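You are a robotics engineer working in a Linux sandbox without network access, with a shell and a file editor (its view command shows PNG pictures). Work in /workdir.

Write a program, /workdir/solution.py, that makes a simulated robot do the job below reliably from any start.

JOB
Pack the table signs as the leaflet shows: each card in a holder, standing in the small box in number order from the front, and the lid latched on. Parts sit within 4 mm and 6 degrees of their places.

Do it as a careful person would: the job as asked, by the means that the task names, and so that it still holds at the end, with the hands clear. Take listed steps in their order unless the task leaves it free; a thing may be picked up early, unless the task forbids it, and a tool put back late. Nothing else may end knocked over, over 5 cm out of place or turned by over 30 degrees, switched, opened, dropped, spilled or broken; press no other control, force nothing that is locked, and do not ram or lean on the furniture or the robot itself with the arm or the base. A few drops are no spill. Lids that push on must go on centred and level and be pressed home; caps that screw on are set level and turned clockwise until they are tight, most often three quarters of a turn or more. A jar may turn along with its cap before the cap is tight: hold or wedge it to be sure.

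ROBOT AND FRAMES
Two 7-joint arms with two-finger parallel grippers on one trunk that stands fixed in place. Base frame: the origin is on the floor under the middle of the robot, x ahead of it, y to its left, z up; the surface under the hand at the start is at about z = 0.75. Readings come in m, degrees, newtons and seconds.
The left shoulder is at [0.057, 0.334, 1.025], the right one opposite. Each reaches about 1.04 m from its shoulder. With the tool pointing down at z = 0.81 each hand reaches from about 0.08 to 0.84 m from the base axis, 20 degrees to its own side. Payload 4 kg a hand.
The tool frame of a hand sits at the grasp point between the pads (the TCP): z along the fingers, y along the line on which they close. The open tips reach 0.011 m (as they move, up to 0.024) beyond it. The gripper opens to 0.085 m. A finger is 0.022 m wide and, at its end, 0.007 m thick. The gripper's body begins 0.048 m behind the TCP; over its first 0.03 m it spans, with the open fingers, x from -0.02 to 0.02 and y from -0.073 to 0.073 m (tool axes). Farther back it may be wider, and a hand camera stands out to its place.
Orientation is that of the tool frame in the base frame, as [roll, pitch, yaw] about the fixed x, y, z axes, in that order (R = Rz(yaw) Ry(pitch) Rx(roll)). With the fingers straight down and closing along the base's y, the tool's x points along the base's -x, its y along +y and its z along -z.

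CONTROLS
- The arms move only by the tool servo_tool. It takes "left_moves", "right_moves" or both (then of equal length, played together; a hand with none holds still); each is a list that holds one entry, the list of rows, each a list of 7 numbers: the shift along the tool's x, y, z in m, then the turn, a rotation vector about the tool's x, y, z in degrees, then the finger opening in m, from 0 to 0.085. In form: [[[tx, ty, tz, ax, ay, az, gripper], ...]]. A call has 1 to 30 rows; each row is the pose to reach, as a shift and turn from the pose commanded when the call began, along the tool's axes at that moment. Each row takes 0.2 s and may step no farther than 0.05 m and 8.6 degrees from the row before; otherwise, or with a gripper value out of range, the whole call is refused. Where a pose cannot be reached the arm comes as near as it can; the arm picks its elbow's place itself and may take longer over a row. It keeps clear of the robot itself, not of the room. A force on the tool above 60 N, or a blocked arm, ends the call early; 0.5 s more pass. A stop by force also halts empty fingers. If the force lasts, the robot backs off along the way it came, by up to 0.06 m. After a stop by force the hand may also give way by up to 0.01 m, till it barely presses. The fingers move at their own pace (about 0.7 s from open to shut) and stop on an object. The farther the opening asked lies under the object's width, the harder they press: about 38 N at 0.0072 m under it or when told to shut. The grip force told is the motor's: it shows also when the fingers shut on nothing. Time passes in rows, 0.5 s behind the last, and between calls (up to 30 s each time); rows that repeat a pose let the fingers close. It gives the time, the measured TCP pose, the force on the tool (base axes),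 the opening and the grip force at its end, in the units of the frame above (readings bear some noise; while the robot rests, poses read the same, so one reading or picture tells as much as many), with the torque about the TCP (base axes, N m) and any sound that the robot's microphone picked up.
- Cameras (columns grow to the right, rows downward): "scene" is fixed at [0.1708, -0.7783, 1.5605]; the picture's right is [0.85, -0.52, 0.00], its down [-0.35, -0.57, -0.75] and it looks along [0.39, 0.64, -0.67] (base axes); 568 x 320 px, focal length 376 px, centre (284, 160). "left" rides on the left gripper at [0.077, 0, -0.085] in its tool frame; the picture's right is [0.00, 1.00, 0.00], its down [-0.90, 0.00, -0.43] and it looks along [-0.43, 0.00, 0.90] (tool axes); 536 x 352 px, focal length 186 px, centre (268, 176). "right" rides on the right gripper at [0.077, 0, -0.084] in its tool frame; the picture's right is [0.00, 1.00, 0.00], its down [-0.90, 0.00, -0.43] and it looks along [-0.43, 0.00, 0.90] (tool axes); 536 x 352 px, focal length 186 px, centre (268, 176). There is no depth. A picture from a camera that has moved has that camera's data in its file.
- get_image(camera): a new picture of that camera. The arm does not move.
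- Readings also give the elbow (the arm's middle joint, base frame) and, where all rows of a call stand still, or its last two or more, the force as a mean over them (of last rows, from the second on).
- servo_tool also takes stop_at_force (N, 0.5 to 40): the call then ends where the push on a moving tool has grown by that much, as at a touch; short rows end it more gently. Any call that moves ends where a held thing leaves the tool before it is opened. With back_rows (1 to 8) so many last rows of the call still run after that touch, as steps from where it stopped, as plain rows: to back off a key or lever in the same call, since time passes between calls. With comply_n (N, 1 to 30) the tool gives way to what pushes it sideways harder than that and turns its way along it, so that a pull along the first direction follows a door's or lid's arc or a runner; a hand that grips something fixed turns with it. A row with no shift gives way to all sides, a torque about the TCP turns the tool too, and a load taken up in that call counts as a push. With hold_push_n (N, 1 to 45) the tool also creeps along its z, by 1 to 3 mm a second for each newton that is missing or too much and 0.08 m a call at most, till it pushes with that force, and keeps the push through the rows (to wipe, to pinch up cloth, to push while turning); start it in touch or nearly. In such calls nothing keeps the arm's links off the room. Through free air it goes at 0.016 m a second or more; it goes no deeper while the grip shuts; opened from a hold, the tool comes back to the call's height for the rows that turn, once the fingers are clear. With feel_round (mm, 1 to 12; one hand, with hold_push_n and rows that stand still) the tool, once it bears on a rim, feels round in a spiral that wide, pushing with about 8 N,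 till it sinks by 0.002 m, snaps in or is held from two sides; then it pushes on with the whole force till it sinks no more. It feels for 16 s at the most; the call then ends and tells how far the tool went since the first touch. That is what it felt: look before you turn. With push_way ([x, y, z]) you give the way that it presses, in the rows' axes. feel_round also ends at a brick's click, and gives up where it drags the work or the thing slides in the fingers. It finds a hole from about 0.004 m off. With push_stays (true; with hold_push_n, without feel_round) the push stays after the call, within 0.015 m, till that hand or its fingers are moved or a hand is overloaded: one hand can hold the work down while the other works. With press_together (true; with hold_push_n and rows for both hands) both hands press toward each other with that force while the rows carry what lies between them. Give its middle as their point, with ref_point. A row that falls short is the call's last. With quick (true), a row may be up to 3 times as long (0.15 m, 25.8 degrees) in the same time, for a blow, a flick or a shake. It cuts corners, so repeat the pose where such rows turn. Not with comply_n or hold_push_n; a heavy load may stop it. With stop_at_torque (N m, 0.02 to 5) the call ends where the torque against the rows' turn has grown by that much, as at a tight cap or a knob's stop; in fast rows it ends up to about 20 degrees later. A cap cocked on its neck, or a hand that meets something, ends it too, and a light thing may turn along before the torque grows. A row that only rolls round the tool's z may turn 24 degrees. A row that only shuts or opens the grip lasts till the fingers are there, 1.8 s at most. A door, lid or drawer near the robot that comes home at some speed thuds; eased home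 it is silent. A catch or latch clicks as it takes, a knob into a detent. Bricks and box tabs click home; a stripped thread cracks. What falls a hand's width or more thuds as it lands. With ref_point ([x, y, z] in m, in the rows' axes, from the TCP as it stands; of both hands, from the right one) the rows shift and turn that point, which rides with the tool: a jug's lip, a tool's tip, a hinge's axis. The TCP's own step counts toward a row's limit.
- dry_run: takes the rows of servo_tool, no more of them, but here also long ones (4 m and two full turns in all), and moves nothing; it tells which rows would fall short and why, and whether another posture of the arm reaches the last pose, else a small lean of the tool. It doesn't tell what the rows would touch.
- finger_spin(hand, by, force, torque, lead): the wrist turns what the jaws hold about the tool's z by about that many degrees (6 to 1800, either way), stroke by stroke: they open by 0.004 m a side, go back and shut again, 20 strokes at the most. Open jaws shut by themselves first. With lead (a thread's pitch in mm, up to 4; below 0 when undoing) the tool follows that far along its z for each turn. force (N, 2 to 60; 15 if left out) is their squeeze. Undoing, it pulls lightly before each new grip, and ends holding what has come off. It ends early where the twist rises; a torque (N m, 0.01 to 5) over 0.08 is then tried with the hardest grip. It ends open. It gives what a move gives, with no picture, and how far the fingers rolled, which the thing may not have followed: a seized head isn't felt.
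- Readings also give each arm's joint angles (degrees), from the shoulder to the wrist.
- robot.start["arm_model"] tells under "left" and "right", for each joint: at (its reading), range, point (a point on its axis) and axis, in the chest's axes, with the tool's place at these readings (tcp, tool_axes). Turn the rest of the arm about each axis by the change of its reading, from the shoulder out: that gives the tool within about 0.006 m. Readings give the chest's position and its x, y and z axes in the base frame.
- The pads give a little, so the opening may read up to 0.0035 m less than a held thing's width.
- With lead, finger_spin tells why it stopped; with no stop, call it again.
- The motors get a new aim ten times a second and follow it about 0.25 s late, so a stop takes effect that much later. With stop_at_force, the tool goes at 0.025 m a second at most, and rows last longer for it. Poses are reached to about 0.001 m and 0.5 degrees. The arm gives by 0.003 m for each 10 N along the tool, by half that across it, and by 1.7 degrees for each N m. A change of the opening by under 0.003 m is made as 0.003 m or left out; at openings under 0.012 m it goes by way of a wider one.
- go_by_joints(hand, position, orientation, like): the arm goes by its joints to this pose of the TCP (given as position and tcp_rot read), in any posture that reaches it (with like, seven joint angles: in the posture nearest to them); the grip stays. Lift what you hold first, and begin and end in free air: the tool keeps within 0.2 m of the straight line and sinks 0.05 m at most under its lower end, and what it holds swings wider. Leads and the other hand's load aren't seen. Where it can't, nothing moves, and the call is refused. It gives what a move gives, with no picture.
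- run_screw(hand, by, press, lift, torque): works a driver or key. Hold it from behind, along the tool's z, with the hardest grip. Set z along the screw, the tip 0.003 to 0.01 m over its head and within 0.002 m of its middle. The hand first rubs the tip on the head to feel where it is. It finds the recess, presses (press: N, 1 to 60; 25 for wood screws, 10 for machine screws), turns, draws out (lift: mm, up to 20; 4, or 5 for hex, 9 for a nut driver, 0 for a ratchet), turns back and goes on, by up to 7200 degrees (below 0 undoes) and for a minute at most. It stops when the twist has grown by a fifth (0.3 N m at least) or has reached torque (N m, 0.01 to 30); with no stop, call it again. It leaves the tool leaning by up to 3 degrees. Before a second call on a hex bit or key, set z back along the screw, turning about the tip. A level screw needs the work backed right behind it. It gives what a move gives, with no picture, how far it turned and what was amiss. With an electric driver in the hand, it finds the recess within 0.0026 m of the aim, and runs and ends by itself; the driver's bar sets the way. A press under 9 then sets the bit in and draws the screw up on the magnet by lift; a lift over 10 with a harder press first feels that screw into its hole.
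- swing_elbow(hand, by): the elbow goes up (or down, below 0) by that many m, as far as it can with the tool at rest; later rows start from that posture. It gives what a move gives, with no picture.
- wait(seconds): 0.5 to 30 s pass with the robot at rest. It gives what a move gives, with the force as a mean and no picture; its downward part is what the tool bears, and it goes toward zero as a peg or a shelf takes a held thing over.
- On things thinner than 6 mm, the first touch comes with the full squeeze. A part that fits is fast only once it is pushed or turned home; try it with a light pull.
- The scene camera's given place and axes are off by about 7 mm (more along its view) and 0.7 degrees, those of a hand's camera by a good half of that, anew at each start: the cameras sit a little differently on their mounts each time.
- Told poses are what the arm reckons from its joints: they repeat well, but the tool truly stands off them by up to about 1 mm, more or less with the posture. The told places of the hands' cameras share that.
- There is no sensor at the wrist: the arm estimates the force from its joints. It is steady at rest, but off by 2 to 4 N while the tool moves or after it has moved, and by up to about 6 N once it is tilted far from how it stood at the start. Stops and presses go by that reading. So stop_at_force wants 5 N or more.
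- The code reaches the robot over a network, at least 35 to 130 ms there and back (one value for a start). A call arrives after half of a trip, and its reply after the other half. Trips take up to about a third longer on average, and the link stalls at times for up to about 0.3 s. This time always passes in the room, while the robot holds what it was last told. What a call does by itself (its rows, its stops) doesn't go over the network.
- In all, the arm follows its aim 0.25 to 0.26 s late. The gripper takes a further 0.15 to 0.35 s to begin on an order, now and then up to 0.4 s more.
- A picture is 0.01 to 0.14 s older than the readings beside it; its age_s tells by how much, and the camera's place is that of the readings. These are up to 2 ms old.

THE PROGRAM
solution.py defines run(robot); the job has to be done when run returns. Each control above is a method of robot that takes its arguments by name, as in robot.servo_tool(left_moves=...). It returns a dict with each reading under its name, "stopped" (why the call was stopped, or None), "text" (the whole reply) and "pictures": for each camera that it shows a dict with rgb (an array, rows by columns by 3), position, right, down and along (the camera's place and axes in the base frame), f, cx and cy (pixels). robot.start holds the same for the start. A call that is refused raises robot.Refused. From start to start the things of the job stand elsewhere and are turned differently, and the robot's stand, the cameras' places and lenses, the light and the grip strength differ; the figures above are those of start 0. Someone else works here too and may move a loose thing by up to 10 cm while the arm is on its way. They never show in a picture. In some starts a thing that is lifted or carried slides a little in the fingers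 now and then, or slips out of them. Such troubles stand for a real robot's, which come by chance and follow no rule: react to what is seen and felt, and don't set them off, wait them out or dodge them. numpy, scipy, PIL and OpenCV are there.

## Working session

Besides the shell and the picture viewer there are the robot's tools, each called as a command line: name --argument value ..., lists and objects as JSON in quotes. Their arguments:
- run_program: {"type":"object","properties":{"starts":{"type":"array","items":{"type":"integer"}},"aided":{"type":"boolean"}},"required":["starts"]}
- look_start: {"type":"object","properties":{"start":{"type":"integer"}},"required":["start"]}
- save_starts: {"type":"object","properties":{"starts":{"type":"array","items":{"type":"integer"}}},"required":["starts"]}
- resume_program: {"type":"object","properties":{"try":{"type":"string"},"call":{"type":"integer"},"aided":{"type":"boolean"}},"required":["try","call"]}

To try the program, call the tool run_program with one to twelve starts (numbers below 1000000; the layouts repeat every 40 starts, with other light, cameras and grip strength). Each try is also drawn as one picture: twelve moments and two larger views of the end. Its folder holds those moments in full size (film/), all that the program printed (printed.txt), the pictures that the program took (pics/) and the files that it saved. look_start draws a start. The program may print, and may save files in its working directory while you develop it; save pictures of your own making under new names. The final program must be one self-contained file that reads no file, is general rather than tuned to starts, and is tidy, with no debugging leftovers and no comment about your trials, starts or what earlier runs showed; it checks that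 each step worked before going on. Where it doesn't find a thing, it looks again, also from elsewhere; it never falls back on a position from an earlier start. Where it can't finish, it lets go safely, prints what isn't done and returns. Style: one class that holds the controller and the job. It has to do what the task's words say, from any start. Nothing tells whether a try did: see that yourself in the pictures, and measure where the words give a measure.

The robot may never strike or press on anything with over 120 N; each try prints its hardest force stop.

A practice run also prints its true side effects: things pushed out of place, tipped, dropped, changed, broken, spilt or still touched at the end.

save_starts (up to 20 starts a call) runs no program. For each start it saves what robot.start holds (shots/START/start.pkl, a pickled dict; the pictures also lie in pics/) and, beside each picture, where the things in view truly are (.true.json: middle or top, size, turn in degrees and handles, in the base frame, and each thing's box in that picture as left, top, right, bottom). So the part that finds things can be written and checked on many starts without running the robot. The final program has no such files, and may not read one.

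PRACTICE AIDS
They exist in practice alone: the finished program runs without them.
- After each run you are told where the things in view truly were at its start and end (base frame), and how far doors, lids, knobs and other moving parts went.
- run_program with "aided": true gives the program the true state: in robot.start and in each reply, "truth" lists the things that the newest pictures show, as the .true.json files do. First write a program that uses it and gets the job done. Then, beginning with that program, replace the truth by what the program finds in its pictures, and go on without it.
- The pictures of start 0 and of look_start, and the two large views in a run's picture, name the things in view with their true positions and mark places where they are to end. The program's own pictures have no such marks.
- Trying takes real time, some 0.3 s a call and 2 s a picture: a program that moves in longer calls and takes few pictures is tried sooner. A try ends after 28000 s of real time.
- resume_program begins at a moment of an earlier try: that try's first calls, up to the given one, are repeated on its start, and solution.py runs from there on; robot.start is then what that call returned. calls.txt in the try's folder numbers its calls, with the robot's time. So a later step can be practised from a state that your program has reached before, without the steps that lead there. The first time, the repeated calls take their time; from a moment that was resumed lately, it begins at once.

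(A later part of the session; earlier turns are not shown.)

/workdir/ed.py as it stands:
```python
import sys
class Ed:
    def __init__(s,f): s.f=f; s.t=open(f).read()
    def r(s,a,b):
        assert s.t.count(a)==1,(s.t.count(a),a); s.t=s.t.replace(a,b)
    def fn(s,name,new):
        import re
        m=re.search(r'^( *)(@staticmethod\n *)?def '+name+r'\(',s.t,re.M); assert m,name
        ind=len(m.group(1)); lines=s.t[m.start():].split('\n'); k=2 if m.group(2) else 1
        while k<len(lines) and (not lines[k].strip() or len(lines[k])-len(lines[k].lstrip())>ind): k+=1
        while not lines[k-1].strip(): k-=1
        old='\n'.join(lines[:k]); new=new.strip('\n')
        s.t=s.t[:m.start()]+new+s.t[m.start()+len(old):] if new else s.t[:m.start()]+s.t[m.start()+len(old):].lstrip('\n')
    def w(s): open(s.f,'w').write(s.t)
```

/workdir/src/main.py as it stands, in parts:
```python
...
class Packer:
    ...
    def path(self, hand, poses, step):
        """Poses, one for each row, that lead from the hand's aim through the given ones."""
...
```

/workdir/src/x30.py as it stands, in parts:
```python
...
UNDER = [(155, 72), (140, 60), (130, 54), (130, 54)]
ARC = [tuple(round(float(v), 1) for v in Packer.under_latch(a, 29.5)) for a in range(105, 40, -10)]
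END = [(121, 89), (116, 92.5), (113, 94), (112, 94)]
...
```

```bash
cd /workdir; ls; cat mk.sh; wc -l src/main.py src/dev.py src/x30.py; cat src/x30.py
```

```text
dev
ed.py
lay.py
lay2.py
mk.sh
mont.py
p
pics
rot.py
rs.py
runs
shots
sn.py
solution.py
src
start0
up.py
v
cd /workdir; cat src/main.py src/dev.py $@ > solution.py; (cd /tmp; python -c "import sys; sys.path.insert(0,'/workdir'); import solution") && echo built; date
 1395 src/main.py
  109 src/dev.py
   67 src/x30.py
 1571 total
class X(Dev):
    roll = 0
    def tell(self):
        self.note(self.robot.get_image(camera="left"))
        T = self.state["truth"]
        now = {t["name"][:9]: np.r_[np.multiply(t["centre"], 1000), t.get("yaw") or 0] for t in T if "lid w" in t["name"] or "small clear" in t["name"]}
        old, self.was = getattr(self, "was", now), now
        self.moved = now["small cle"] - old["small cle"]
        self.ang = [next((round(t["now"]) for t in T if h + " latch" in t["name"]), -1) for h in SIDE]
        self.box = facing(shift(*now["small cle"][:2], TABLE) @ turn("z", now["small cle"][3] + 90), 0)
        self.off = (inv(self.box) @ np.r_[now["lid with "][:3], 1])[:3] - (0, 0, 100) if "lid with " in now else np.full(3, 99)
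        self.thrown = bool(np.abs(self.off).max() > 4.5)
        self.kick = bool(self.thrown or norm(self.moved[:2]) > 3)
        return f"[{norm(self.moved[:2]):.0f} {self.ang[0]},{self.ang[1]}" + f" T{self.off.round()}" * self.thrown + "]"
    def missed(self, *a): pass
    def at(self, hand, y, z, lean=50, roll=0):
        r = np.radians(roll)
        return self.box @ shift(0, y * SIDE[hand], z) @ tool(-90 * SIDE[hand], lean) @ shift(-11 * np.cos(r) - 7 * abs(np.sin(r)), 0, -TIP) @ turn("z", roll)
    def both(self, points, *rest):
        return self.play({hand: [self.at(hand, *point, *rest) for point in points] for hand in SIDE}, pressing=True)
    def way(self, *legs):
        rows = {}
        for h in SIDE:
            rows[h] = [self.aim[h]]
            for n, *point in legs: rows[h] += [from_attitude(v) for v in np.linspace(attitude(rows[h][-1]), attitude(self.at(h, *point)), n + 1)[1:]]
        self.play({h: r[1:] for h, r in rows.items()}, pressing=True)
    def reopen(self, lean, roll):
        self.way((3, 128, 92, lean, roll), (3, 128, 126, 45, 0), (2, 95, 130, 35), (1, 66, 126, 30), (1, 62, 116, 30), (2, 65, 110, 30), (9, 103, 110, 30), (1, 104, 116, 30), (1, 108, 130, 35), (3, 185, 115, 50))
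    def close(self):
        stats = {v: [0, 0, 0] for v in STROKES}; self.covered = "RESUME" in globals()
        for rep in range(REPS):
            try:
                if not self.covered:
                    if self.undone(self.preparing()) or not self.persist(self.lid_seated, self.put_lid_on, attempts=3): break
                    self.see_latch("right"); self.see_latch("left"); self.tell()
                v = list(STROKES)[rep % len(STROKES)]
                lean, roll, points = STROKES[v]
                self.way((3, 170, 90, lean, roll))
                if SHOW:
                    self.both(points[:-5], lean, roll); print(v, points[-6], self.tell(), end=" ")
                    for p in points[-5:]: self.both([p], lean, roll); print(p, self.tell(), round(norm(self.force("left"))), end=" ")
                    print()
                else: self.both(points, lean, roll)
                s = self.tell()
                stats[v][0] += 1; stats[v][1] += self.kick; stats[v][2] += self.thrown
                if self.kick: print(v, rep, s)
                if self.thrown: self.way((6, 150, 90, lean, roll), (3, 185, 135, 50))
                elif 0 in self.ang: print("clicked", v, rep); break
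                else:
                    self.reopen(lean, roll); s = self.tell()
                    if self.thrown or not 40 < self.ang[0] < 95: print("  open", rep, s)
                if self.thrown: self.covered = False; self.overview = []
                if self.off[2] < -200 or self.off[2] == 99: break
            except (RuntimeError, self.robot.Refused) as e:
                print("err", rep, e); break
        print("STATS", stats); raise KeyboardInterrupt
    def persist(self, done, act, *what, attempts=4): return super().persist(done, act, *what, attempts=attempts)
    def filling(self): return list(super().filling())[:4]
    def find_leaning(self, views): self.leaning = []
    def survey(self): Packer.survey(self)
UNDER = [(155, 72), (140, 60), (130, 54), (130, 54)]
ARC = [tuple(round(float(v), 1) for v in Packer.under_latch(a, 29.5)) for a in range(105, 40, -10)]
END = [(121, 89), (116, 92.5), (113, 94), (112, 94)]
STROKES = dict(roll=(50, 20, UNDER + ARC + END), flat=(62, 0, UNDER + ARC + END), steep=(35, 0, UNDER + ARC + END),
               high=(50, 0, UNDER + ARC[:-1] + [(128, 90), (125, 96), (120, 100), (116, 102), (114, 102)]),
               low=(50, 0, UNDER + ARC[:-1] + [(124, 84), (120, 86), (116, 88), (113, 89), (112, 89)]))
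REPS = 5; SHOW = 1
```

```bash
cd /workdir; grep -n "    def \|^def \|^class " src/main.py; awk '/def shut_latches/,/def check_/' src/main.py | head -120
```

```text
40:def shift(x=0.0, y=0.0, z=0.0):
46:def turn(axes, degrees):
52:def nudges(steps):
61:def offset(pose, reference):
67:def apart(pose, other):
71:def yaw_of(pose):
75:def level(pose, z):
79:def facing(pose, heading):
84:def tool(heading=0.0, lean=0.0):
89:def pinch(height, lean, along=0.0):
94:def attitude(pose):
102:def from_attitude(values):
106:def reckon(arm, joints):
116:def stretch(hand, pose):
121:def reaches(hand, *poses):
125:def strain(hand, pose):
137:def within_reach(hand, pose):
144:def gripper_balls(opening):
154:def clearance(balls, blocks, *poses):
168:def edges(*lines, mirror="", spacing=15.0):
183:def placed(model, pose):
232:def outline(camera, corners, shape, zoom=1):
239:def finger_mask(mount, gap, shape):
251:def view_of(rgb, camera, clear):
255:def shade(view, kind):
269:def without(view, model, poses):
280:def slopes(view, kind, blur):
289:def responses(view, model, poses, kind, blur):
302:def score(views, model, poses, kind, blur):
308:def match(views, model, pose, kind="pale"):
314:def first(entry):
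318:def best(fits):
322:def refine(views, model, pose, spread, kind="pale", samples=1500, rounds=12, prior=0.002):
336:def sift(views, model, middle, steps, kind, count):
350:def search(views, model, middle, span, turns, kind="pale", count=3):
358:def search_askew(views, model, middle, span, turns, heading=0, kind="pale"):
374:def locate(views, model, guess, least, name, kind="pale", fine=(3, 3, 4, 0, 0, 1.5)):
382:def calibrate(rgb):
391:def latch_angle(view, box, hand):
397:    def darkness(angle):
403:def require(condition, trouble):
408:class Packer:
411:    def __init__(self, robot):
439:    def note(self, reply):
444:    def pose(self, hand):
447:    def gap(self, hand):
450:    def force(self, hand):
453:    def look(self, hand):
463:    def path(self, hand, poses, step):
476:    def play(self, paths, pressing=False, **options):
498:    def settle(self, hand, goal, stopped, pressing):
510:    def move(self, hand, *poses, step=40, **options):
513:    def fingers(self, hand, opening):
517:    def rise(self, hand, height, **options):
521:    def travel(self, hand, pose, opening=OPEN):
532:    def home(self, hand):
544:    def park(self, hand):
549:    def grasp(self, hand, thing, width, slack=0):
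560:    def carried(self, hand):
563:    def release(self, hand, opening, back):
568:    def approach(self, hand, *poses, step=12):
575:    def carry(self, hand, *poses, step=30, **options):
579:    def set_down(self, hand, place, lowest=-10):
584:    def put_back(self, hand):
592:    def seat(self, hand, place, lowest=-10):
605:    def survey(self):
629:    def missing(self):
633:    def unexplained(self, views):
638:    def add_holders(self, views, candidates):
640:        def has_room(holder):
652:    def find_holders(self):
665:    def fallen_holders(self, views):
674:    def leans(self, holder):
678:    def find_box(self, views):
681:    def inspect(self, hand):
694:    def seated(self):
697:    def obstacles(self):
706:    def lane(self):
711:    def free_spot(self, hand, grip, retake=True):
726:    def plan_rescue(self, thing, grips, width):
739:    def rescue(self, thing, plan, width, model=None, aside=0):
753:    def bay(self, colour):
756:    def bay_entry(self, colour):
761:    def reaches_bay(self, hand, colour, grip):
766:    def holder_way(holder, grip, roll):
772:    def plan_holder(self, holder, colour):
789:    def take_holder(self, colour):
807:    def holder_grips(holder):
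816:    def lift_holder(self, hand, guess, grip, roll):
832:    def glide(self, hand):
837:        def free(pose):
844:    def put_aside(self, hand):
854:    def enter_bay(self, hand, colour):
869:    def fill_bay(self, colour):
881:    def check_bays(self):
890:    def bay_filled(self, colour):
896:    def mouth(self, hand, colour, grip, height):
902:    def reaches_mouth(self, hand, colour, grip):
906:    def showing(self, hand):
911:    def see_flat(self, hand, colour, guess):
919:    def rub(self, hand, opening, poses):
933:    def plan_stroke(self, start, end, leans):
944:    def drag_card(self, start, end):
949:    def rake(self, card):
963:    def turn_card(self, flat, twist):
973:    def edge_grip(card):
977:    def plan_edge(self, flat):
990:    def take_flat_card(self, colour, flat):
1019:    def find_card(self, colour):
1028:    def lay_down(self, hand):
1038:    def take_askew_card(self, colour, card):
1053:    def take_card(self, colour):
1083:    def measure_card(self, hand, colour):
1095:    def hand_over(self, giver):
1108:    def insert_card(self, colour):
1134:    def card_seated(self, colour):
1143:    def beside(self, hand, y, z, lean=50):
1148:    def under_latch(angle, radius):
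1153:    def see_latch(self, hand):
1161:    def latch_raised(self, hand):
1165:    def set_latch(self, hand):
1169:    def open_latch(self, hand):
1177:    def raise_latch(self, hand):
1188:    def lid_seat(self):
1191:    def find_lid(self):
1204:    def off_box(self, lid):
1209:    def plan_lid(self, lid):
1218:    def take_lid(self):
1237:    def put_lid_on(self):
1258:    def lid_seated(self):
1270:    def find_leaning(self, views):
1279:    def box_open(self):
1282:    def take_lid_off(self):
1287:    def signs_upright(self):
1293:    def right_sign(self):
1303:    def latches_shut(self):
1308:    def shut_latches(self):
1310:        def both(points):
1331:    def persist(self, done, act, *what, attempts=ATTEMPTS):
1350:    def undone(self, steps):
1354:    def filling(self):
1360:    def preparing(self):
1366:    def close(self):
1368:        def ready():
1382:    def run(self):
1394:def run(robot):
    def shut_latches(self):
        """Swings both latches over the lid in one stroke and presses them home; the hands balance each other."""
        def both(points):
            return self.play({hand: [self.beside(hand, *point) for point in points] for hand in SIDE}, pressing=True)

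        for hand in SIDE:
            if self.latches[hand] >= 100:
                self.raise_latch(hand)
        rest = {hand: self.force(hand) for hand in SIDE}
        under = [(170, 90), (155, 72), (140, 60), (130, 54), (130, 54)]
        swing = [self.under_latch(angle, 29.5) for angle in range(105, 40, -10)] + [(121, 89), (116, 92.5)]
        strokes = [under + swing + [(y, 94) for y in range(113, 102, -2)]]
        strokes += [[(y + 2, 94), (y, 94)] for y in range(99, 66, -4)]
        for stroke in strokes:
            through = both(stroke)
            self.pressed = self.clicks >= 2 or min(norm(self.force(hand) - rest[hand]) for hand in SIDE) > 47
            if self.pressed or not through:
                break
        self.play({hand: [shift(*self.box[:2, 1] * SIDE[hand] * back) @ self.aim[hand] for back in range(4, 49, 4)]
                   for hand in SIDE}, pressing=True)

    # The job

    def persist(self, done, act, *what, attempts=ATTEMPTS):
        """Acts until the check passes; a new attempt begins with a new look over the table."""
        lost = not self.overview
        for self.attempt in range(attempts):
            try:
                if lost:
                    self.survey()
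                if self.held or not done(*what):
                    act(*what)
                    lost = not self.held
                    if self.held or not done(*what):
                        continue
                self.headroom = 0
                return True
            except (RuntimeError, self.robot.Refused) as trouble:
                print(f"Trouble: {trouble}.")
                lost = True
        return False

    def undone(self, steps):
        """Takes the steps in their order, up to the first that fails, and tells what is missing then."""
        return next((missing for missing, *step in steps if not self.persist(*step)), None)

    def filling(self):
        for colour in ("blue", "red", "yellow", "green"):
            yield f"the holder for the {colour} card is not in its bay", self.bay_filled, self.fill_bay, colour
        for colour in BAYS:
            yield f"the {colour} card is not in its holder", self.card_seated, self.insert_card, colour

    def preparing(self):
        yield "the lid lies askew", self.box_open, self.take_lid_off
        yield "a sign leans in its bay", self.signs_upright, self.right_sign
        for hand in SIDE:
            yield f"the {hand} latch is not raised", self.latch_raised, self.set_latch, hand

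    def close(self):
        """Shuts the box, afresh if the lid comes off or a sign tips before latching; tells what is missing."""
        def ready():
            return self.covered and (not self.leaning or min(self.latches.values()) < 36)

        for _ in range(ATTEMPTS):
            if not ready():
                missing = self.undone(self.preparing())
                if missing:
                    return missing
                self.persist(self.lid_seated, self.put_lid_on, attempts=1)
            if ready() and self.persist(self.latches_shut, self.shut_latches, attempts=2):
                return "a sign leans in its bay" if self.leaning else None
            self.overview = []
        return "the lid is not latched on"

    def run(self):
        for hand in SIDE:
            self.home(hand)
        missing = self.undone(self.filling()) or self.close()
        print(f"Not done: {missing}, nor what comes after that." if missing else "The signs are packed and latched in.")
        for finish, hand in [(self.put_back, hand) for hand in self.held] + [(self.park, hand) for hand in SIDE]:
            try:
                finish(hand)
            except (RuntimeError, self.robot.Refused) as trouble:
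                print(f"Trouble: {trouble}.")


def run(robot):
    Packer(robot).run()
```

```bash
cd /workdir; python - <<'E'
import sys; sys.path.insert(0,'/workdir')
from ed import Ed
e=Ed('src/x30.py')
e.r("[(128, 90), (125, 96), (120, 100), (116, 102), (114, 102)]","[(128, 90), (125, 96), (121, 99), (119, 100.5)]")
e.r("steep=(35, 0, UNDER + ARC + END)","steep=(35, 0, UNDER + ARC + END[:2] + [(114, 94)])")
e.r("REPS = 5; SHOW = 1","REPS = 150; SHOW = 0")
e.w()
E
sh mk.sh src/x30.py
```

```text
built
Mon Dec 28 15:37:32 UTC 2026
```

run_program --starts '[172,179,186,191,197,201]' --aided true

```text
start 172: the program ran to its end; ended at 1402 s after 668 calls; force stops 0; side effects: sign lid on the floor; picture: runs/121_start172/film.png
truly, at the start (base frame, m): small clear box middle [0.601, -0.08, 0.797], turned -88.0 degrees; lid with the black handle middle [0.623, -0.382, 0.769], turned 168.0 degrees; acrylic sign holder middle [0.515, 0.155, 0.781], turned -100.0 degrees; red table card middle [0.564, 0.339, 0.791], turned -5.0 degrees; acrylic sign holder middle [0.586, 0.142, 0.781], turned -94.0 degrees; yellow table card middle [0.558, 0.28, 0.791], turned -5.0 degrees; acrylic sign holder middle [0.658, 0.127, 0.781], turned -80.0 degrees; green table card middle [0.567, 0.369, 0.791], turned -5.0 degrees; acrylic sign holder middle [0.851, 0.093, 0.781], turned -120.0 degrees; blue table card middle [0.561, 0.306, 0.791], turned -5.0 degrees; right latch of the small box middle [0.605, -0.194, 0.81], turned to 158.0 degrees (shut 0.0, open 158.0); left latch of the small box middle [0.596, 0.033, 0.81], turned to 158.0 degrees (shut 0.0, open 158.0); card rack middle [0.562, 0.323, 0.76], turned -5.0 degrees; marker pack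 middle [0.565, 0.435, 0.759], turned -3.0 degrees
truly, at the end (base frame, m): small clear box middle [0.603, -0.086, 0.797], turned -88.0 degrees; lid with the black handle middle [0.353, -0.149, 0.019], turned -49.0 degrees; acrylic sign holder middle [0.542, -0.088, 0.785], turned -88.0 degrees; red table card middle [0.564, 0.339, 0.791], turned -5.0 degrees; acrylic sign holder middle [0.663, -0.085, 0.785], turned -88.0 degrees; yellow table card middle [0.558, 0.28, 0.791], turned -5.0 degrees; acrylic sign holder middle [0.582, -0.087, 0.785], turned -87.0 degrees; green table card middle [0.567, 0.369, 0.791], turned -5.0 degrees; acrylic sign holder middle [0.623, -0.086, 0.785], turned -88.0 degrees; blue table card middle [0.561, 0.306, 0.791], turned -5.0 degrees; right latch of the small box middle [0.607, -0.195, 0.839], turned to 9.1 degrees (shut 0.0, open 158.0); left latch of the small box middle [0.599, 0.024, 0.839], turned to 8.7 degrees (shut 0.0, open 158.0); table sign leaflet middle [0.848, -0.322, 0.895], turned -88.0 degrees; card rack middle [0.562, 0.323, 0.76], turned -5.0 degrees; marker pack middle [0.565, 0.435, 0.759], turned -3.0 degrees; red timer middle [0.715, 0.435, 0.759], turned -95.0 degrees
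truly, parts that move: right latch of the small box turns from 0 (shut) to 158 (open) degrees: 158 at the start, 7.9 to 158 on the way, 9.1 at the end; left latch of the small box turns from 0 (shut) to 158 (open) degrees: 158 at the start, 7.5 to 158 on the way, 8.7 at the end; brown kit box inner wall turns from 90 (shut) to 0 (open) degrees: -0 at the start, -0 to -0 on the way, -0 at the end; brown kit box left front ear turns from 90 (shut) to 0 (open) degrees: -0 at the start, -0 to -0 on the way, -0 at the end; brown kit box wall top turns from 90 (shut) to 0 (open) degrees: -0 at the start, -0 to -0 on the way, -0 at the end; brown kit box front wall turns from 90 (shut) to 0 (open) degrees: -0 at the start, -0 to -0 on the way, -0 at the end
Trouble: the holder is not where it was seen.
low 54 [6 8,8 T[-43. -29.  18.]]
  open 55 [2 58,64 T[ 5. -6. 12.]]
  thud close call 666
flat 56 [0 8,8 T[-253.  -56. -830.]]
STATS {'roll': [12, 0, 0], 'flat': [12, 1, 1], 'steep': [11, 0, 0], 'high': [11, 0, 0], 'low': [11, 1, 1]}
t 1401.9 calls 668 pictures 117

start 179: the program ran to its end; ended at 530 s after 286 calls; force stops 0; side effects: sign box latch left is still touched; picture: runs/121_start179/film.png
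truly, at the start (base frame, m): small clear box middle [0.698, -0.028, 0.797], turned -90.0 degrees; lid with the black handle middle [0.7, -0.315, 0.769], turned 11.0 degrees; acrylic sign holder middle [0.605, 0.18, 0.781], turned 77.0 degrees; red table card middle [0.646, 0.377, 0.791], turned 15.0 degrees; acrylic sign holder middle [0.687, 0.199, 0.781], turned -97.0 degrees; yellow table card middle [0.662, 0.319, 0.791], turned 15.0 degrees; acrylic sign holder middle [0.775, 0.23, 0.781], turned -97.0 degrees; green table card middle [0.638, 0.406, 0.791], turned 15.0 degrees; acrylic sign holder middle [0.953, 0.12, 0.781], turned -66.0 degrees; blue table card middle [0.655, 0.345, 0.791], turned 15.0 degrees; right latch of the small box middle [0.699, -0.142, 0.81], turned to 158.0 degrees (shut 0.0, open 158.0); card rack middle [0.651, 0.361, 0.76], turned 15.0 degrees; left latch of the small box middle [0.697, 0.085, 0.81], turned to 158.0 degrees (shut 0.0, open 158.0); marker pack middle [0.665, 0.485, 0.759], turned -3.0 degrees
truly, at the end (base frame, m): small clear box middle [0.695, -0.022, 0.799], turned -89.0 degrees; lid with the black handle middle [0.695, -0.021, 0.852], turned 91.0 degrees; acrylic sign holder middle [0.674, -0.021, 0.787], turned 91.0 degrees; red table card middle [0.646, 0.377, 0.791], turned 15.0 degrees; acrylic sign holder middle [0.751, -0.019, 0.796], turned -87.0 degrees; yellow table card middle [0.662, 0.319, 0.791], turned 15.0 degrees; acrylic sign holder middle [0.633, -0.022, 0.787], turned -90.0 degrees; green table card middle [0.638, 0.406, 0.791], turned 15.0 degrees; acrylic sign holder middle [0.715, -0.018, 0.792], turned -90.0 degrees; blue table card middle [0.655, 0.345, 0.791], turned 15.0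 degrees; left latch of the small box middle [0.694, 0.086, 0.844], turned to 8.3 degrees (shut 0.0, open 158.0); right latch of the small box middle [0.696, -0.13, 0.839], turned to 0.0 degrees (shut 0.0, open 158.0); table sign leaflet middle [0.945, -0.221, 0.895], turned -92.0 degrees; card rack middle [0.651, 0.361, 0.76], turned 15.0 degrees; marker pack middle [0.665, 0.485, 0.759], turned -3.0 degrees; red timer middle [0.815, 0.485, 0.759], turned -95.0 degrees
truly, parts that move: right latch of the small box turns from 0 (shut) to 158 (open) degrees: 158 at the start, 0 to 158 on the way, 0 at the end; left latch of the small box turns from 0 (shut) to 158 (open) degrees: 158 at the start, 8.3 to 158 on the way, 8.3 at the end; brown kit box left front ear turns from 90 (shut) to 0 (open) degrees: -0 at the start, -0 to -0 on the way, -0 at the end; brown kit box inner wall turns from 90 (shut) to 0 (open) degrees: -0 at the start, -0 to -0 on the way, -0 at the end; brown kit box wall top turns from 90 (shut) to 0 (open) degrees: -0 at the start, -0 to -0 on the way, -0 at the end; brown kit box left side turns from 90 (shut) to 0 (open) degrees: 0 at the start, 0 to 0 on the way, 0 at the end; brown kit box front wall turns from 90 (shut) to 0 (open) degrees: -0 at the start, -0 to -0 on the way, -0 at the end
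  high touch seat 43.0 call 171
clicked flat 1
STATS {'roll': [1, 0, 0], 'flat': [1, 0, 0], 'steep': [0, 0, 0], 'high': [0, 0, 0], 'low': [0, 0, 0]}
t 530.3 calls 286 pictures 81

start 186: the program ran to its end; ended at 2208 s after 1044 calls; force stops 0; side effects: none; picture: runs/121_start186/film.png
truly, at the start (base frame, m): small clear box middle [0.595, -0.185, 0.797], turned -94.0 degrees; lid with the black handle middle [0.619, -0.502, 0.769], turned 76.0 degrees; acrylic sign holder middle [0.516, 0.04, 0.781], turned -91.0 degrees; red table card middle [0.671, 0.238, 0.791], turned -9.0 degrees; acrylic sign holder middle [0.588, 0.055, 0.781], turned -105.0 degrees; yellow table card middle [0.661, 0.179, 0.791], turned -9.0 degrees; acrylic sign holder middle [0.678, 0.043, 0.781], turned -86.0 degrees; green table card middle [0.675, 0.268, 0.791], turned -9.0 degrees; acrylic sign holder middle [0.842, -0.056, 0.781], turned -62.0 degrees; blue table card middle [0.665, 0.205, 0.791], turned -9.0 degrees; right latch of the small box middle [0.587, -0.299, 0.81], turned to 158.0 degrees (shut 0.0, open 158.0); left latch of the small box middle [0.604, -0.072, 0.81], turned to 158.0 degrees (shut 0.0, open 158.0); table sign leaflet middle [0.841, -0.39, 0.895], turned -88.0 degrees; marker pack middle [0.565, 0.335, 0.759], turned -3.0 degrees
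truly, at the end (base frame, m): small clear box middle [0.603, -0.19, 0.797], turned -103.0 degrees; lid with the black handle middle [0.603, -0.189, 0.85], turned 78.0 degrees; acrylic sign holder middle [0.582, -0.187, 0.785], turned -103.0 degrees; red table card middle [0.671, 0.238, 0.791], turned -9.0 degrees; acrylic sign holder middle [0.661, -0.204, 0.785], turned -103.0 degrees; yellow table card middle [0.661, 0.179, 0.791], turned -9.0 degrees; acrylic sign holder middle [0.543, -0.178, 0.785], turned -102.0 degrees; green table card middle [0.675, 0.268, 0.791], turned -9.0 degrees; acrylic sign holder middle [0.622, -0.196, 0.785], turned -102.0 degrees; blue table card middle [0.665, 0.205, 0.791], turned -9.0 degrees; left latch of the small box middle [0.629, -0.072, 0.832], turned to 59.1 degrees (shut 0.0, open 158.0); right latch of the small box middle [0.576, -0.308, 0.832], turned to 58.6 degrees (shut 0.0, open 158.0); card rack middle [0.668, 0.222, 0.76], turned -9.0 degrees; table sign leaflet middle [0.841, -0.39, 0.895], turned -88.0 degrees; marker pack middle [0.565, 0.335, 0.759], turned -3.0 degrees; brown kit box inner wall middle [0.64, 0.431, 0.751], turned to -0.0 degrees (shut 90.0, open 0.0)
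truly, parts that move: right latch of the small box turns from 0 (shut) to 158 (open) degrees: 158 at the start, 7.9 to 158 on the way, 58.6 at the end; left latch of the small box turns from 0 (shut) to 158 (open) degrees: 158 at the start, 7.7 to 158 on the way, 59.1 at the end; brown kit box inner wall turns from 90 (shut) to 0 (open) degrees: -0 at the start, -0 to -0 on the way, -0 at the end; brown kit box left front ear turns from 90 (shut) to 0 (open) degrees: -0 at the start, -0 to -0 on the way, -0 at the end; brown kit box wall top turns from 90 (shut) to 0 (open) degrees: -0 at the start, -0 to -0 on the way, -0 at the end; brown kit box front wall turns from 90 (shut) to 0 (open) degrees: -0 at the start, -0 to -0 on the way, -0 at the end; brown kit box left side turns from 90 (shut) to 0 (open) degrees: 0 at the start, 0 to 0 on the way, 0 at the end
flat 1 [1 21,19 T[-10.  -0.  13.]]
Trouble: the lid is not to be seen.
low 99 [4 8,8]
STATS {'roll': [30, 0, 0], 'flat': [30, 1, 1], 'steep': [30, 0, 0], 'high': [30, 0, 0], 'low': [30, 1, 0]}
t 2207.5 calls 1044 pictures 87

start 191: the program ran to its end; ended at 1165 s after 569 calls; force stops 0; side effects: sign lid on the floor; picture: runs/121_start191/film.png
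truly, at the start (base frame, m): small clear box middle [0.577, -0.13, 0.797], turned -87.0 degrees; lid with the black handle middle [0.578, -0.424, 0.769], turned -119.0 degrees; acrylic sign holder middle [0.467, 0.145, 0.781], turned -82.0 degrees; red table card middle [0.567, 0.328, 0.791], turned -10.0 degrees; acrylic sign holder middle [0.531, 0.092, 0.781], turned -90.0 degrees; yellow table card middle [0.556, 0.269, 0.791], turned -10.0 degrees; acrylic sign holder middle [0.596, 0.141, 0.781], turned -84.0 degrees; green table card middle [0.572, 0.358, 0.791], turned -10.0 degrees; acrylic sign holder middle [0.736, 0.083, 0.781], turned -26.0 degrees; blue table card middle [0.561, 0.295, 0.791], turned -10.0 degrees; left latch of the small box middle [0.571, -0.017, 0.81], turned to 158.0 degrees (shut 0.0, open 158.0); card rack middle [0.564, 0.312, 0.76], turned -10.0 degrees; right latch of the small box middle [0.583, -0.244, 0.81], turned to 158.0 degrees (shut 0.0, open 158.0); marker pack middle [0.515, 0.435, 0.759], turned -3.0 degrees; red timer middle [0.665, 0.435, 0.759], turned -95.0 degrees; table sign leaflet middle [0.809, -0.29, 0.895], turned -90.0 degrees
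truly, at the end (base frame, m): small clear box middle [0.566, -0.128, 0.797], turned -86.0 degrees; acrylic sign holder middle [0.546, -0.128, 0.785], turned -86.0 degrees; red table card middle [0.567, 0.328, 0.791], turned -10.0 degrees; acrylic sign holder middle [0.627, -0.123, 0.785], turned -86.0 degrees; yellow table card middle [0.556, 0.269, 0.791], turned -10.0 degrees; acrylic sign holder middle [0.506, -0.131, 0.785], turned -86.0 degrees; green table card middle [0.572, 0.358, 0.791], turned -10.0 degrees; acrylic sign holder middle [0.586, -0.125, 0.785], turned 94.0 degrees; blue table card middle [0.561, 0.295, 0.791], turned -10.0 degrees; left latch of the small box middle [0.559, -0.019, 0.839], turned to 8.6 degrees (shut 0.0, open 158.0); right latch of the small box middle [0.573, -0.237, 0.839], turned to 8.6 degrees (shut 0.0, open 158.0); table sign leaflet middle [0.809, -0.29, 0.895], turned -90.0 degrees; card rack middle [0.564, 0.312, 0.76], turned -10.0 degrees; marker pack middle [0.515, 0.435, 0.759], turned -3.0 degrees
truly, parts that move: left latch of the small box turns from 0 (shut) to 158 (open) degrees: 158 at the start, 7.2 to 158 on the way, 8.6 at the end; right latch of the small box turns from 0 (shut) to 158 (open) degrees: 158 at the start, 7.4 to 158 on the way, 8.6 at the end; brown kit box inner wall turns from 90 (shut) to 0 (open) degrees: -0 at the start, -0 to -0 on the way, -0 at the end; brown kit box left front ear turns from 90 (shut) to 0 (open) degrees: -0 at the start, -0 to -0 on the way, -0 at the end; brown kit box wall top turns from 90 (shut) to 0 (open) degrees: -0 at the start, -0 to -0 on the way, -0 at the end; brown kit box front wall turns from 90 (shut) to 0 (open) degrees: -0 at the start,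 -0 to -0 on the way, -0 at the end
low 19 [4 8,8]
steep 42 [2 10,10 T[-0. -4.  8.]]
  thud close call 567
steep 57 [5 8,8 T[-368.  -90. -823.]]
STATS {'roll': [12, 0, 0], 'flat': [12, 0, 0], 'steep': [12, 2, 2], 'high': [11, 0, 0], 'low': [11, 1, 0]}
t 1165.2 calls 569 pictures 81

start 197: the program ran to its end; ended at 569 s after 307 calls; force stops 0; side effects: sign box latch left is still touched; picture: runs/121_start197/film.png
truly, at the start (base frame, m): small clear box middle [0.565, -0.124, 0.797], turned -87.0 degrees; lid with the black handle middle [0.565, -0.387, 0.769], turned 92.0 degrees; acrylic sign holder middle [0.442, 0.151, 0.781], turned -92.0 degrees; red table card middle [0.7, 0.333, 0.791], turned 12.0 degrees; acrylic sign holder middle [0.523, 0.122, 0.781], turned -106.0 degrees; yellow table card middle [0.713, 0.274, 0.791], turned 12.0 degrees; acrylic sign holder middle [0.618, 0.143, 0.781], turned -99.0 degrees; green table card middle [0.694, 0.362, 0.791], turned 12.0 degrees; acrylic sign holder middle [0.813, 0.009, 0.781], turned -99.0 degrees; blue table card middle [0.707, 0.3, 0.791], turned 12.0 degrees; right latch of the small box middle [0.57, -0.238, 0.81], turned to 158.0 degrees (shut 0.0, open 158.0); left latch of the small box middle [0.559, -0.011, 0.81], turned to 158.0 degrees (shut 0.0, open 158.0); table sign leaflet middle [0.794, -0.305, 0.895], turned -89.0 degrees; brown kit box left front ear middle [0.467, 0.591, 0.751], turned to -0.0 degrees (shut 90.0, open 0.0); brown kit box left side middle [0.467, 0.713, 0.751], turned to 0.0 degrees (shut 90.0, open 0.0); marker pack middle [0.515, 0.435, 0.759], turned -3.0 degrees
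truly, at the end (base frame, m): small clear box middle [0.524, 0.029, 0.798], turned -88.0 degrees; lid with the black handle middle [0.524, 0.027, 0.851], turned 92.0 degrees; acrylic sign holder middle [0.504, 0.029, 0.785], turned -88.0 degrees; red table card middle [0.7, 0.333, 0.791], turned 12.0 degrees; acrylic sign holder middle [0.586, 0.032, 0.785], turned -88.0 degrees; yellow table card middle [0.713, 0.274, 0.791], turned 12.0 degrees; acrylic sign holder middle [0.462, 0.027, 0.785], turned -88.0 degrees; green table card middle [0.694, 0.362, 0.791], turned 12.0 degrees; acrylic sign holder middle [0.544, 0.031, 0.785], turned -88.0 degrees; blue table card middle [0.707, 0.3, 0.791], turned 12.0 degrees; left latch of the small box middle [0.521, 0.139, 0.839], turned to 8.1 degrees (shut 0.0, open 158.0); right latch of the small box middle [0.528, -0.078, 0.84], turned to 0.0 degrees (shut 0.0, open 158.0); card rack middle [0.704, 0.316, 0.76], turned 12.0 degrees; marker pack middle [0.515, 0.435, 0.759], turned -3.0 degrees; table sign leaflet middle [0.794, -0.305, 0.895], turned -89.0 degrees
truly, parts that move: right latch of the small box turns from 0 (shut) to 158 (open) degrees: 158 at the start, 0 to 158 on the way, 0 at the end; left latch of the small box turns from 0 (shut) to 158 (open) degrees: 158 at the start, 7.8 to 158 on the way, 8.1 at the end; brown kit box left front ear turns from 90 (shut) to 0 (open) degrees: -0 at the start, -0 to -0 on the way, -0 at the end; brown kit box left side turns from 90 (shut) to 0 (open) degrees: 0 at the start, 0 to 0 on the way, 0 at the end; brown kit box inner wall turns from 90 (shut) to 0 (open) degrees: -0 at the start, -0 to -0 on the way, -0 at the end; brown kit box wall top turns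 from 90 (shut) to 0 (open) degrees: -0 at the start, -0 to -0 on the way, -0 at the end; brown kit box front wall turns from 90 (shut) to 0 (open) degrees: -0 at the start, -0 to -0 on the way, -0 at the end; brown kit box right front ear turns from 90 (shut) to 0 (open) degrees: -0 at the start, -0 to -0 on the way, -0 at the end
steep 2 [3 8,7 T[ 0.  4. 13.]]
  high touch put_back 44.1 call 206
  thud take_lid call 266
Trouble: the right hand lost what it held.
clicked high 3
STATS {'roll': [1, 0, 0], 'flat': [1, 0, 0], 'steep': [1, 1, 1], 'high': [1, 0, 0], 'low': [0, 0, 0]}
t 568.7 calls 307 pictures 85

start 201: the program ran to its end; ended at 646 s after 317 calls; force stops 4, the hardest at 62 N; side effects: sign lid is still touched; picture: runs/121_start201/film.png
truly, at the start (base frame, m): small clear box middle [0.675, -0.17, 0.797], turned -94.0 degrees; lid with the black handle middle [0.662, -0.463, 0.769], turned 3.0 degrees; acrylic sign holder middle [0.552, 0.058, 0.781], turned -83.0 degrees; red table card middle [0.621, 0.24, 0.791], turned 7.0 degrees; acrylic sign holder middle [0.623, 0.065, 0.781], turned -93.0 degrees; yellow table card middle [0.629, 0.18, 0.791], turned 7.0 degrees; acrylic sign holder middle [0.698, 0.048, 0.781], turned -97.0 degrees; green table card middle [0.617, 0.27, 0.791], turned 7.0 degrees; acrylic sign holder middle [0.846, -0.012, 0.781], turned -95.0 degrees; blue table card middle [0.626, 0.206, 0.791], turned 7.0 degrees; right latch of the small box middle [0.667, -0.284, 0.81], turned to 158.0 degrees (shut 0.0, open 158.0); left latch of the small box middle [0.683, -0.057, 0.81], turned to 158.0 degrees (shut 0.0, open 158.0); card rack middle [0.623, 0.223, 0.76], turned 7.0 degrees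; marker pack middle [0.615, 0.335, 0.759], turned -3.0 degrees
truly, at the end (base frame, m): small clear box middle [0.641, -0.339, 0.797], turned -94.0 degrees; lid with the black handle middle [0.667, -0.468, 0.855], turned 4.0 degrees; acrylic sign holder middle [0.622, -0.336, 0.785], turned -94.0 degrees; red table card middle [0.621, 0.24, 0.791], turned 7.0 degrees; acrylic sign holder middle [0.581, -0.333, 0.785], turned -94.0 degrees; yellow table card middle [0.629, 0.18, 0.791], turned 7.0 degrees; acrylic sign holder middle [0.702, -0.342, 0.785], turned -94.0 degrees; green table card middle [0.617, 0.27, 0.791], turned 7.0 degrees; acrylic sign holder middle [0.662, -0.339, 0.785], turned -94.0 degrees; blue table card middle [0.626, 0.206, 0.791], turned 7.0 degrees; right latch of the small box middle [0.633, -0.462, 0.824], turned to 90.3 degrees (shut 0.0, open 158.0); table sign leaflet middle [0.892, -0.366, 0.895], turned -88.0 degrees; left latch of the small box middle [0.649, -0.229, 0.839], turned to 11.9 degrees (shut 0.0, open 158.0); brown kit box left front ear middle [0.567, 0.491, 0.751], turned to -0.0 degrees (shut 90.0, open 0.0); brown kit box left side middle [0.567, 0.613, 0.751], turned to 0.0 degrees (shut 90.0, open 0.0); marker pack middle [0.615, 0.335, 0.759], turned -3.0 degrees
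truly, parts that move: right latch of the small box turns from 0 (shut) to 158 (open) degrees: 158 at the start, 7.8 to 158 on the way, 90.3 at the end; left latch of the small box turns from 0 (shut) to 158 (open) degrees: 158 at the start, 7.1 to 158 on the way, 11.9 at the end; brown kit box left front ear turns from 90 (shut) to 0 (open) degrees: -0 at the start, -0 to -0 on the way, -0 at the end; brown kit box inner wall turns from 90 (shut) to 0 (open) degrees: -0 at the start, -0 to -0 on the way, -0 at the end; brown kit box wall top turns from 90 (shut) to 0 (open) degrees: -0 at the start, -0 to -0 on the way, -0 at the end; brown kit box left side turns from 90 (shut) to 0 (open) degrees: 0 at the start, 0 to 0 on the way, 0 at the end; brown kit box front wall turns from 90 (shut) to 0 (open) degrees: -0 at the start, -0 to -0 on the way, -0 at the end
high 18 [2 7,13 T[ 1. -5. 12.]]
Trouble: stopped in row 19 (right hand): the force on the tool passed its limit at 62 N (the readings are from after the stop); the commanded pose is now the measured one.
Trouble: stopped in row 14 (right hand): the force on the tool passed its limit at 62 N (the readings are from after the stop); the commanded pose is now the measured one.
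Trouble: stopped in row 15 (right hand): the force on the tool passed its limit at 62 N (the readings are from after the stop); the commanded pose is now the measured one.
Trouble: stopped in row 15 (right hand): the force on the tool passed its limit at 60 N (the readings are from after the stop); the commanded pose is now the measured one.
STATS {'roll': [4, 0, 0], 'flat': [4, 0, 0], 'steep': [4, 0, 0], 'high': [4, 1, 1], 'low': [3, 0, 0]}
t 645.5 calls 317 pictures 65
```

```bash
cd /workdir; python - <<'E'
import sys; sys.path.insert(0,'/workdir')
s=open('src/x30.py').read()
s=s[:s.index("STROKES = dict")]+'''STROKES = dict(roll=(50, 20, UNDER + ARC + END), roll35=(50, 35, UNDER + ARC + END))
REPS = 200; SHOW = 0
'''
open('src/x30.py','w').write(s)
E
sh mk.sh src/x30.py
```

```text
built
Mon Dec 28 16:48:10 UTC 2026
```

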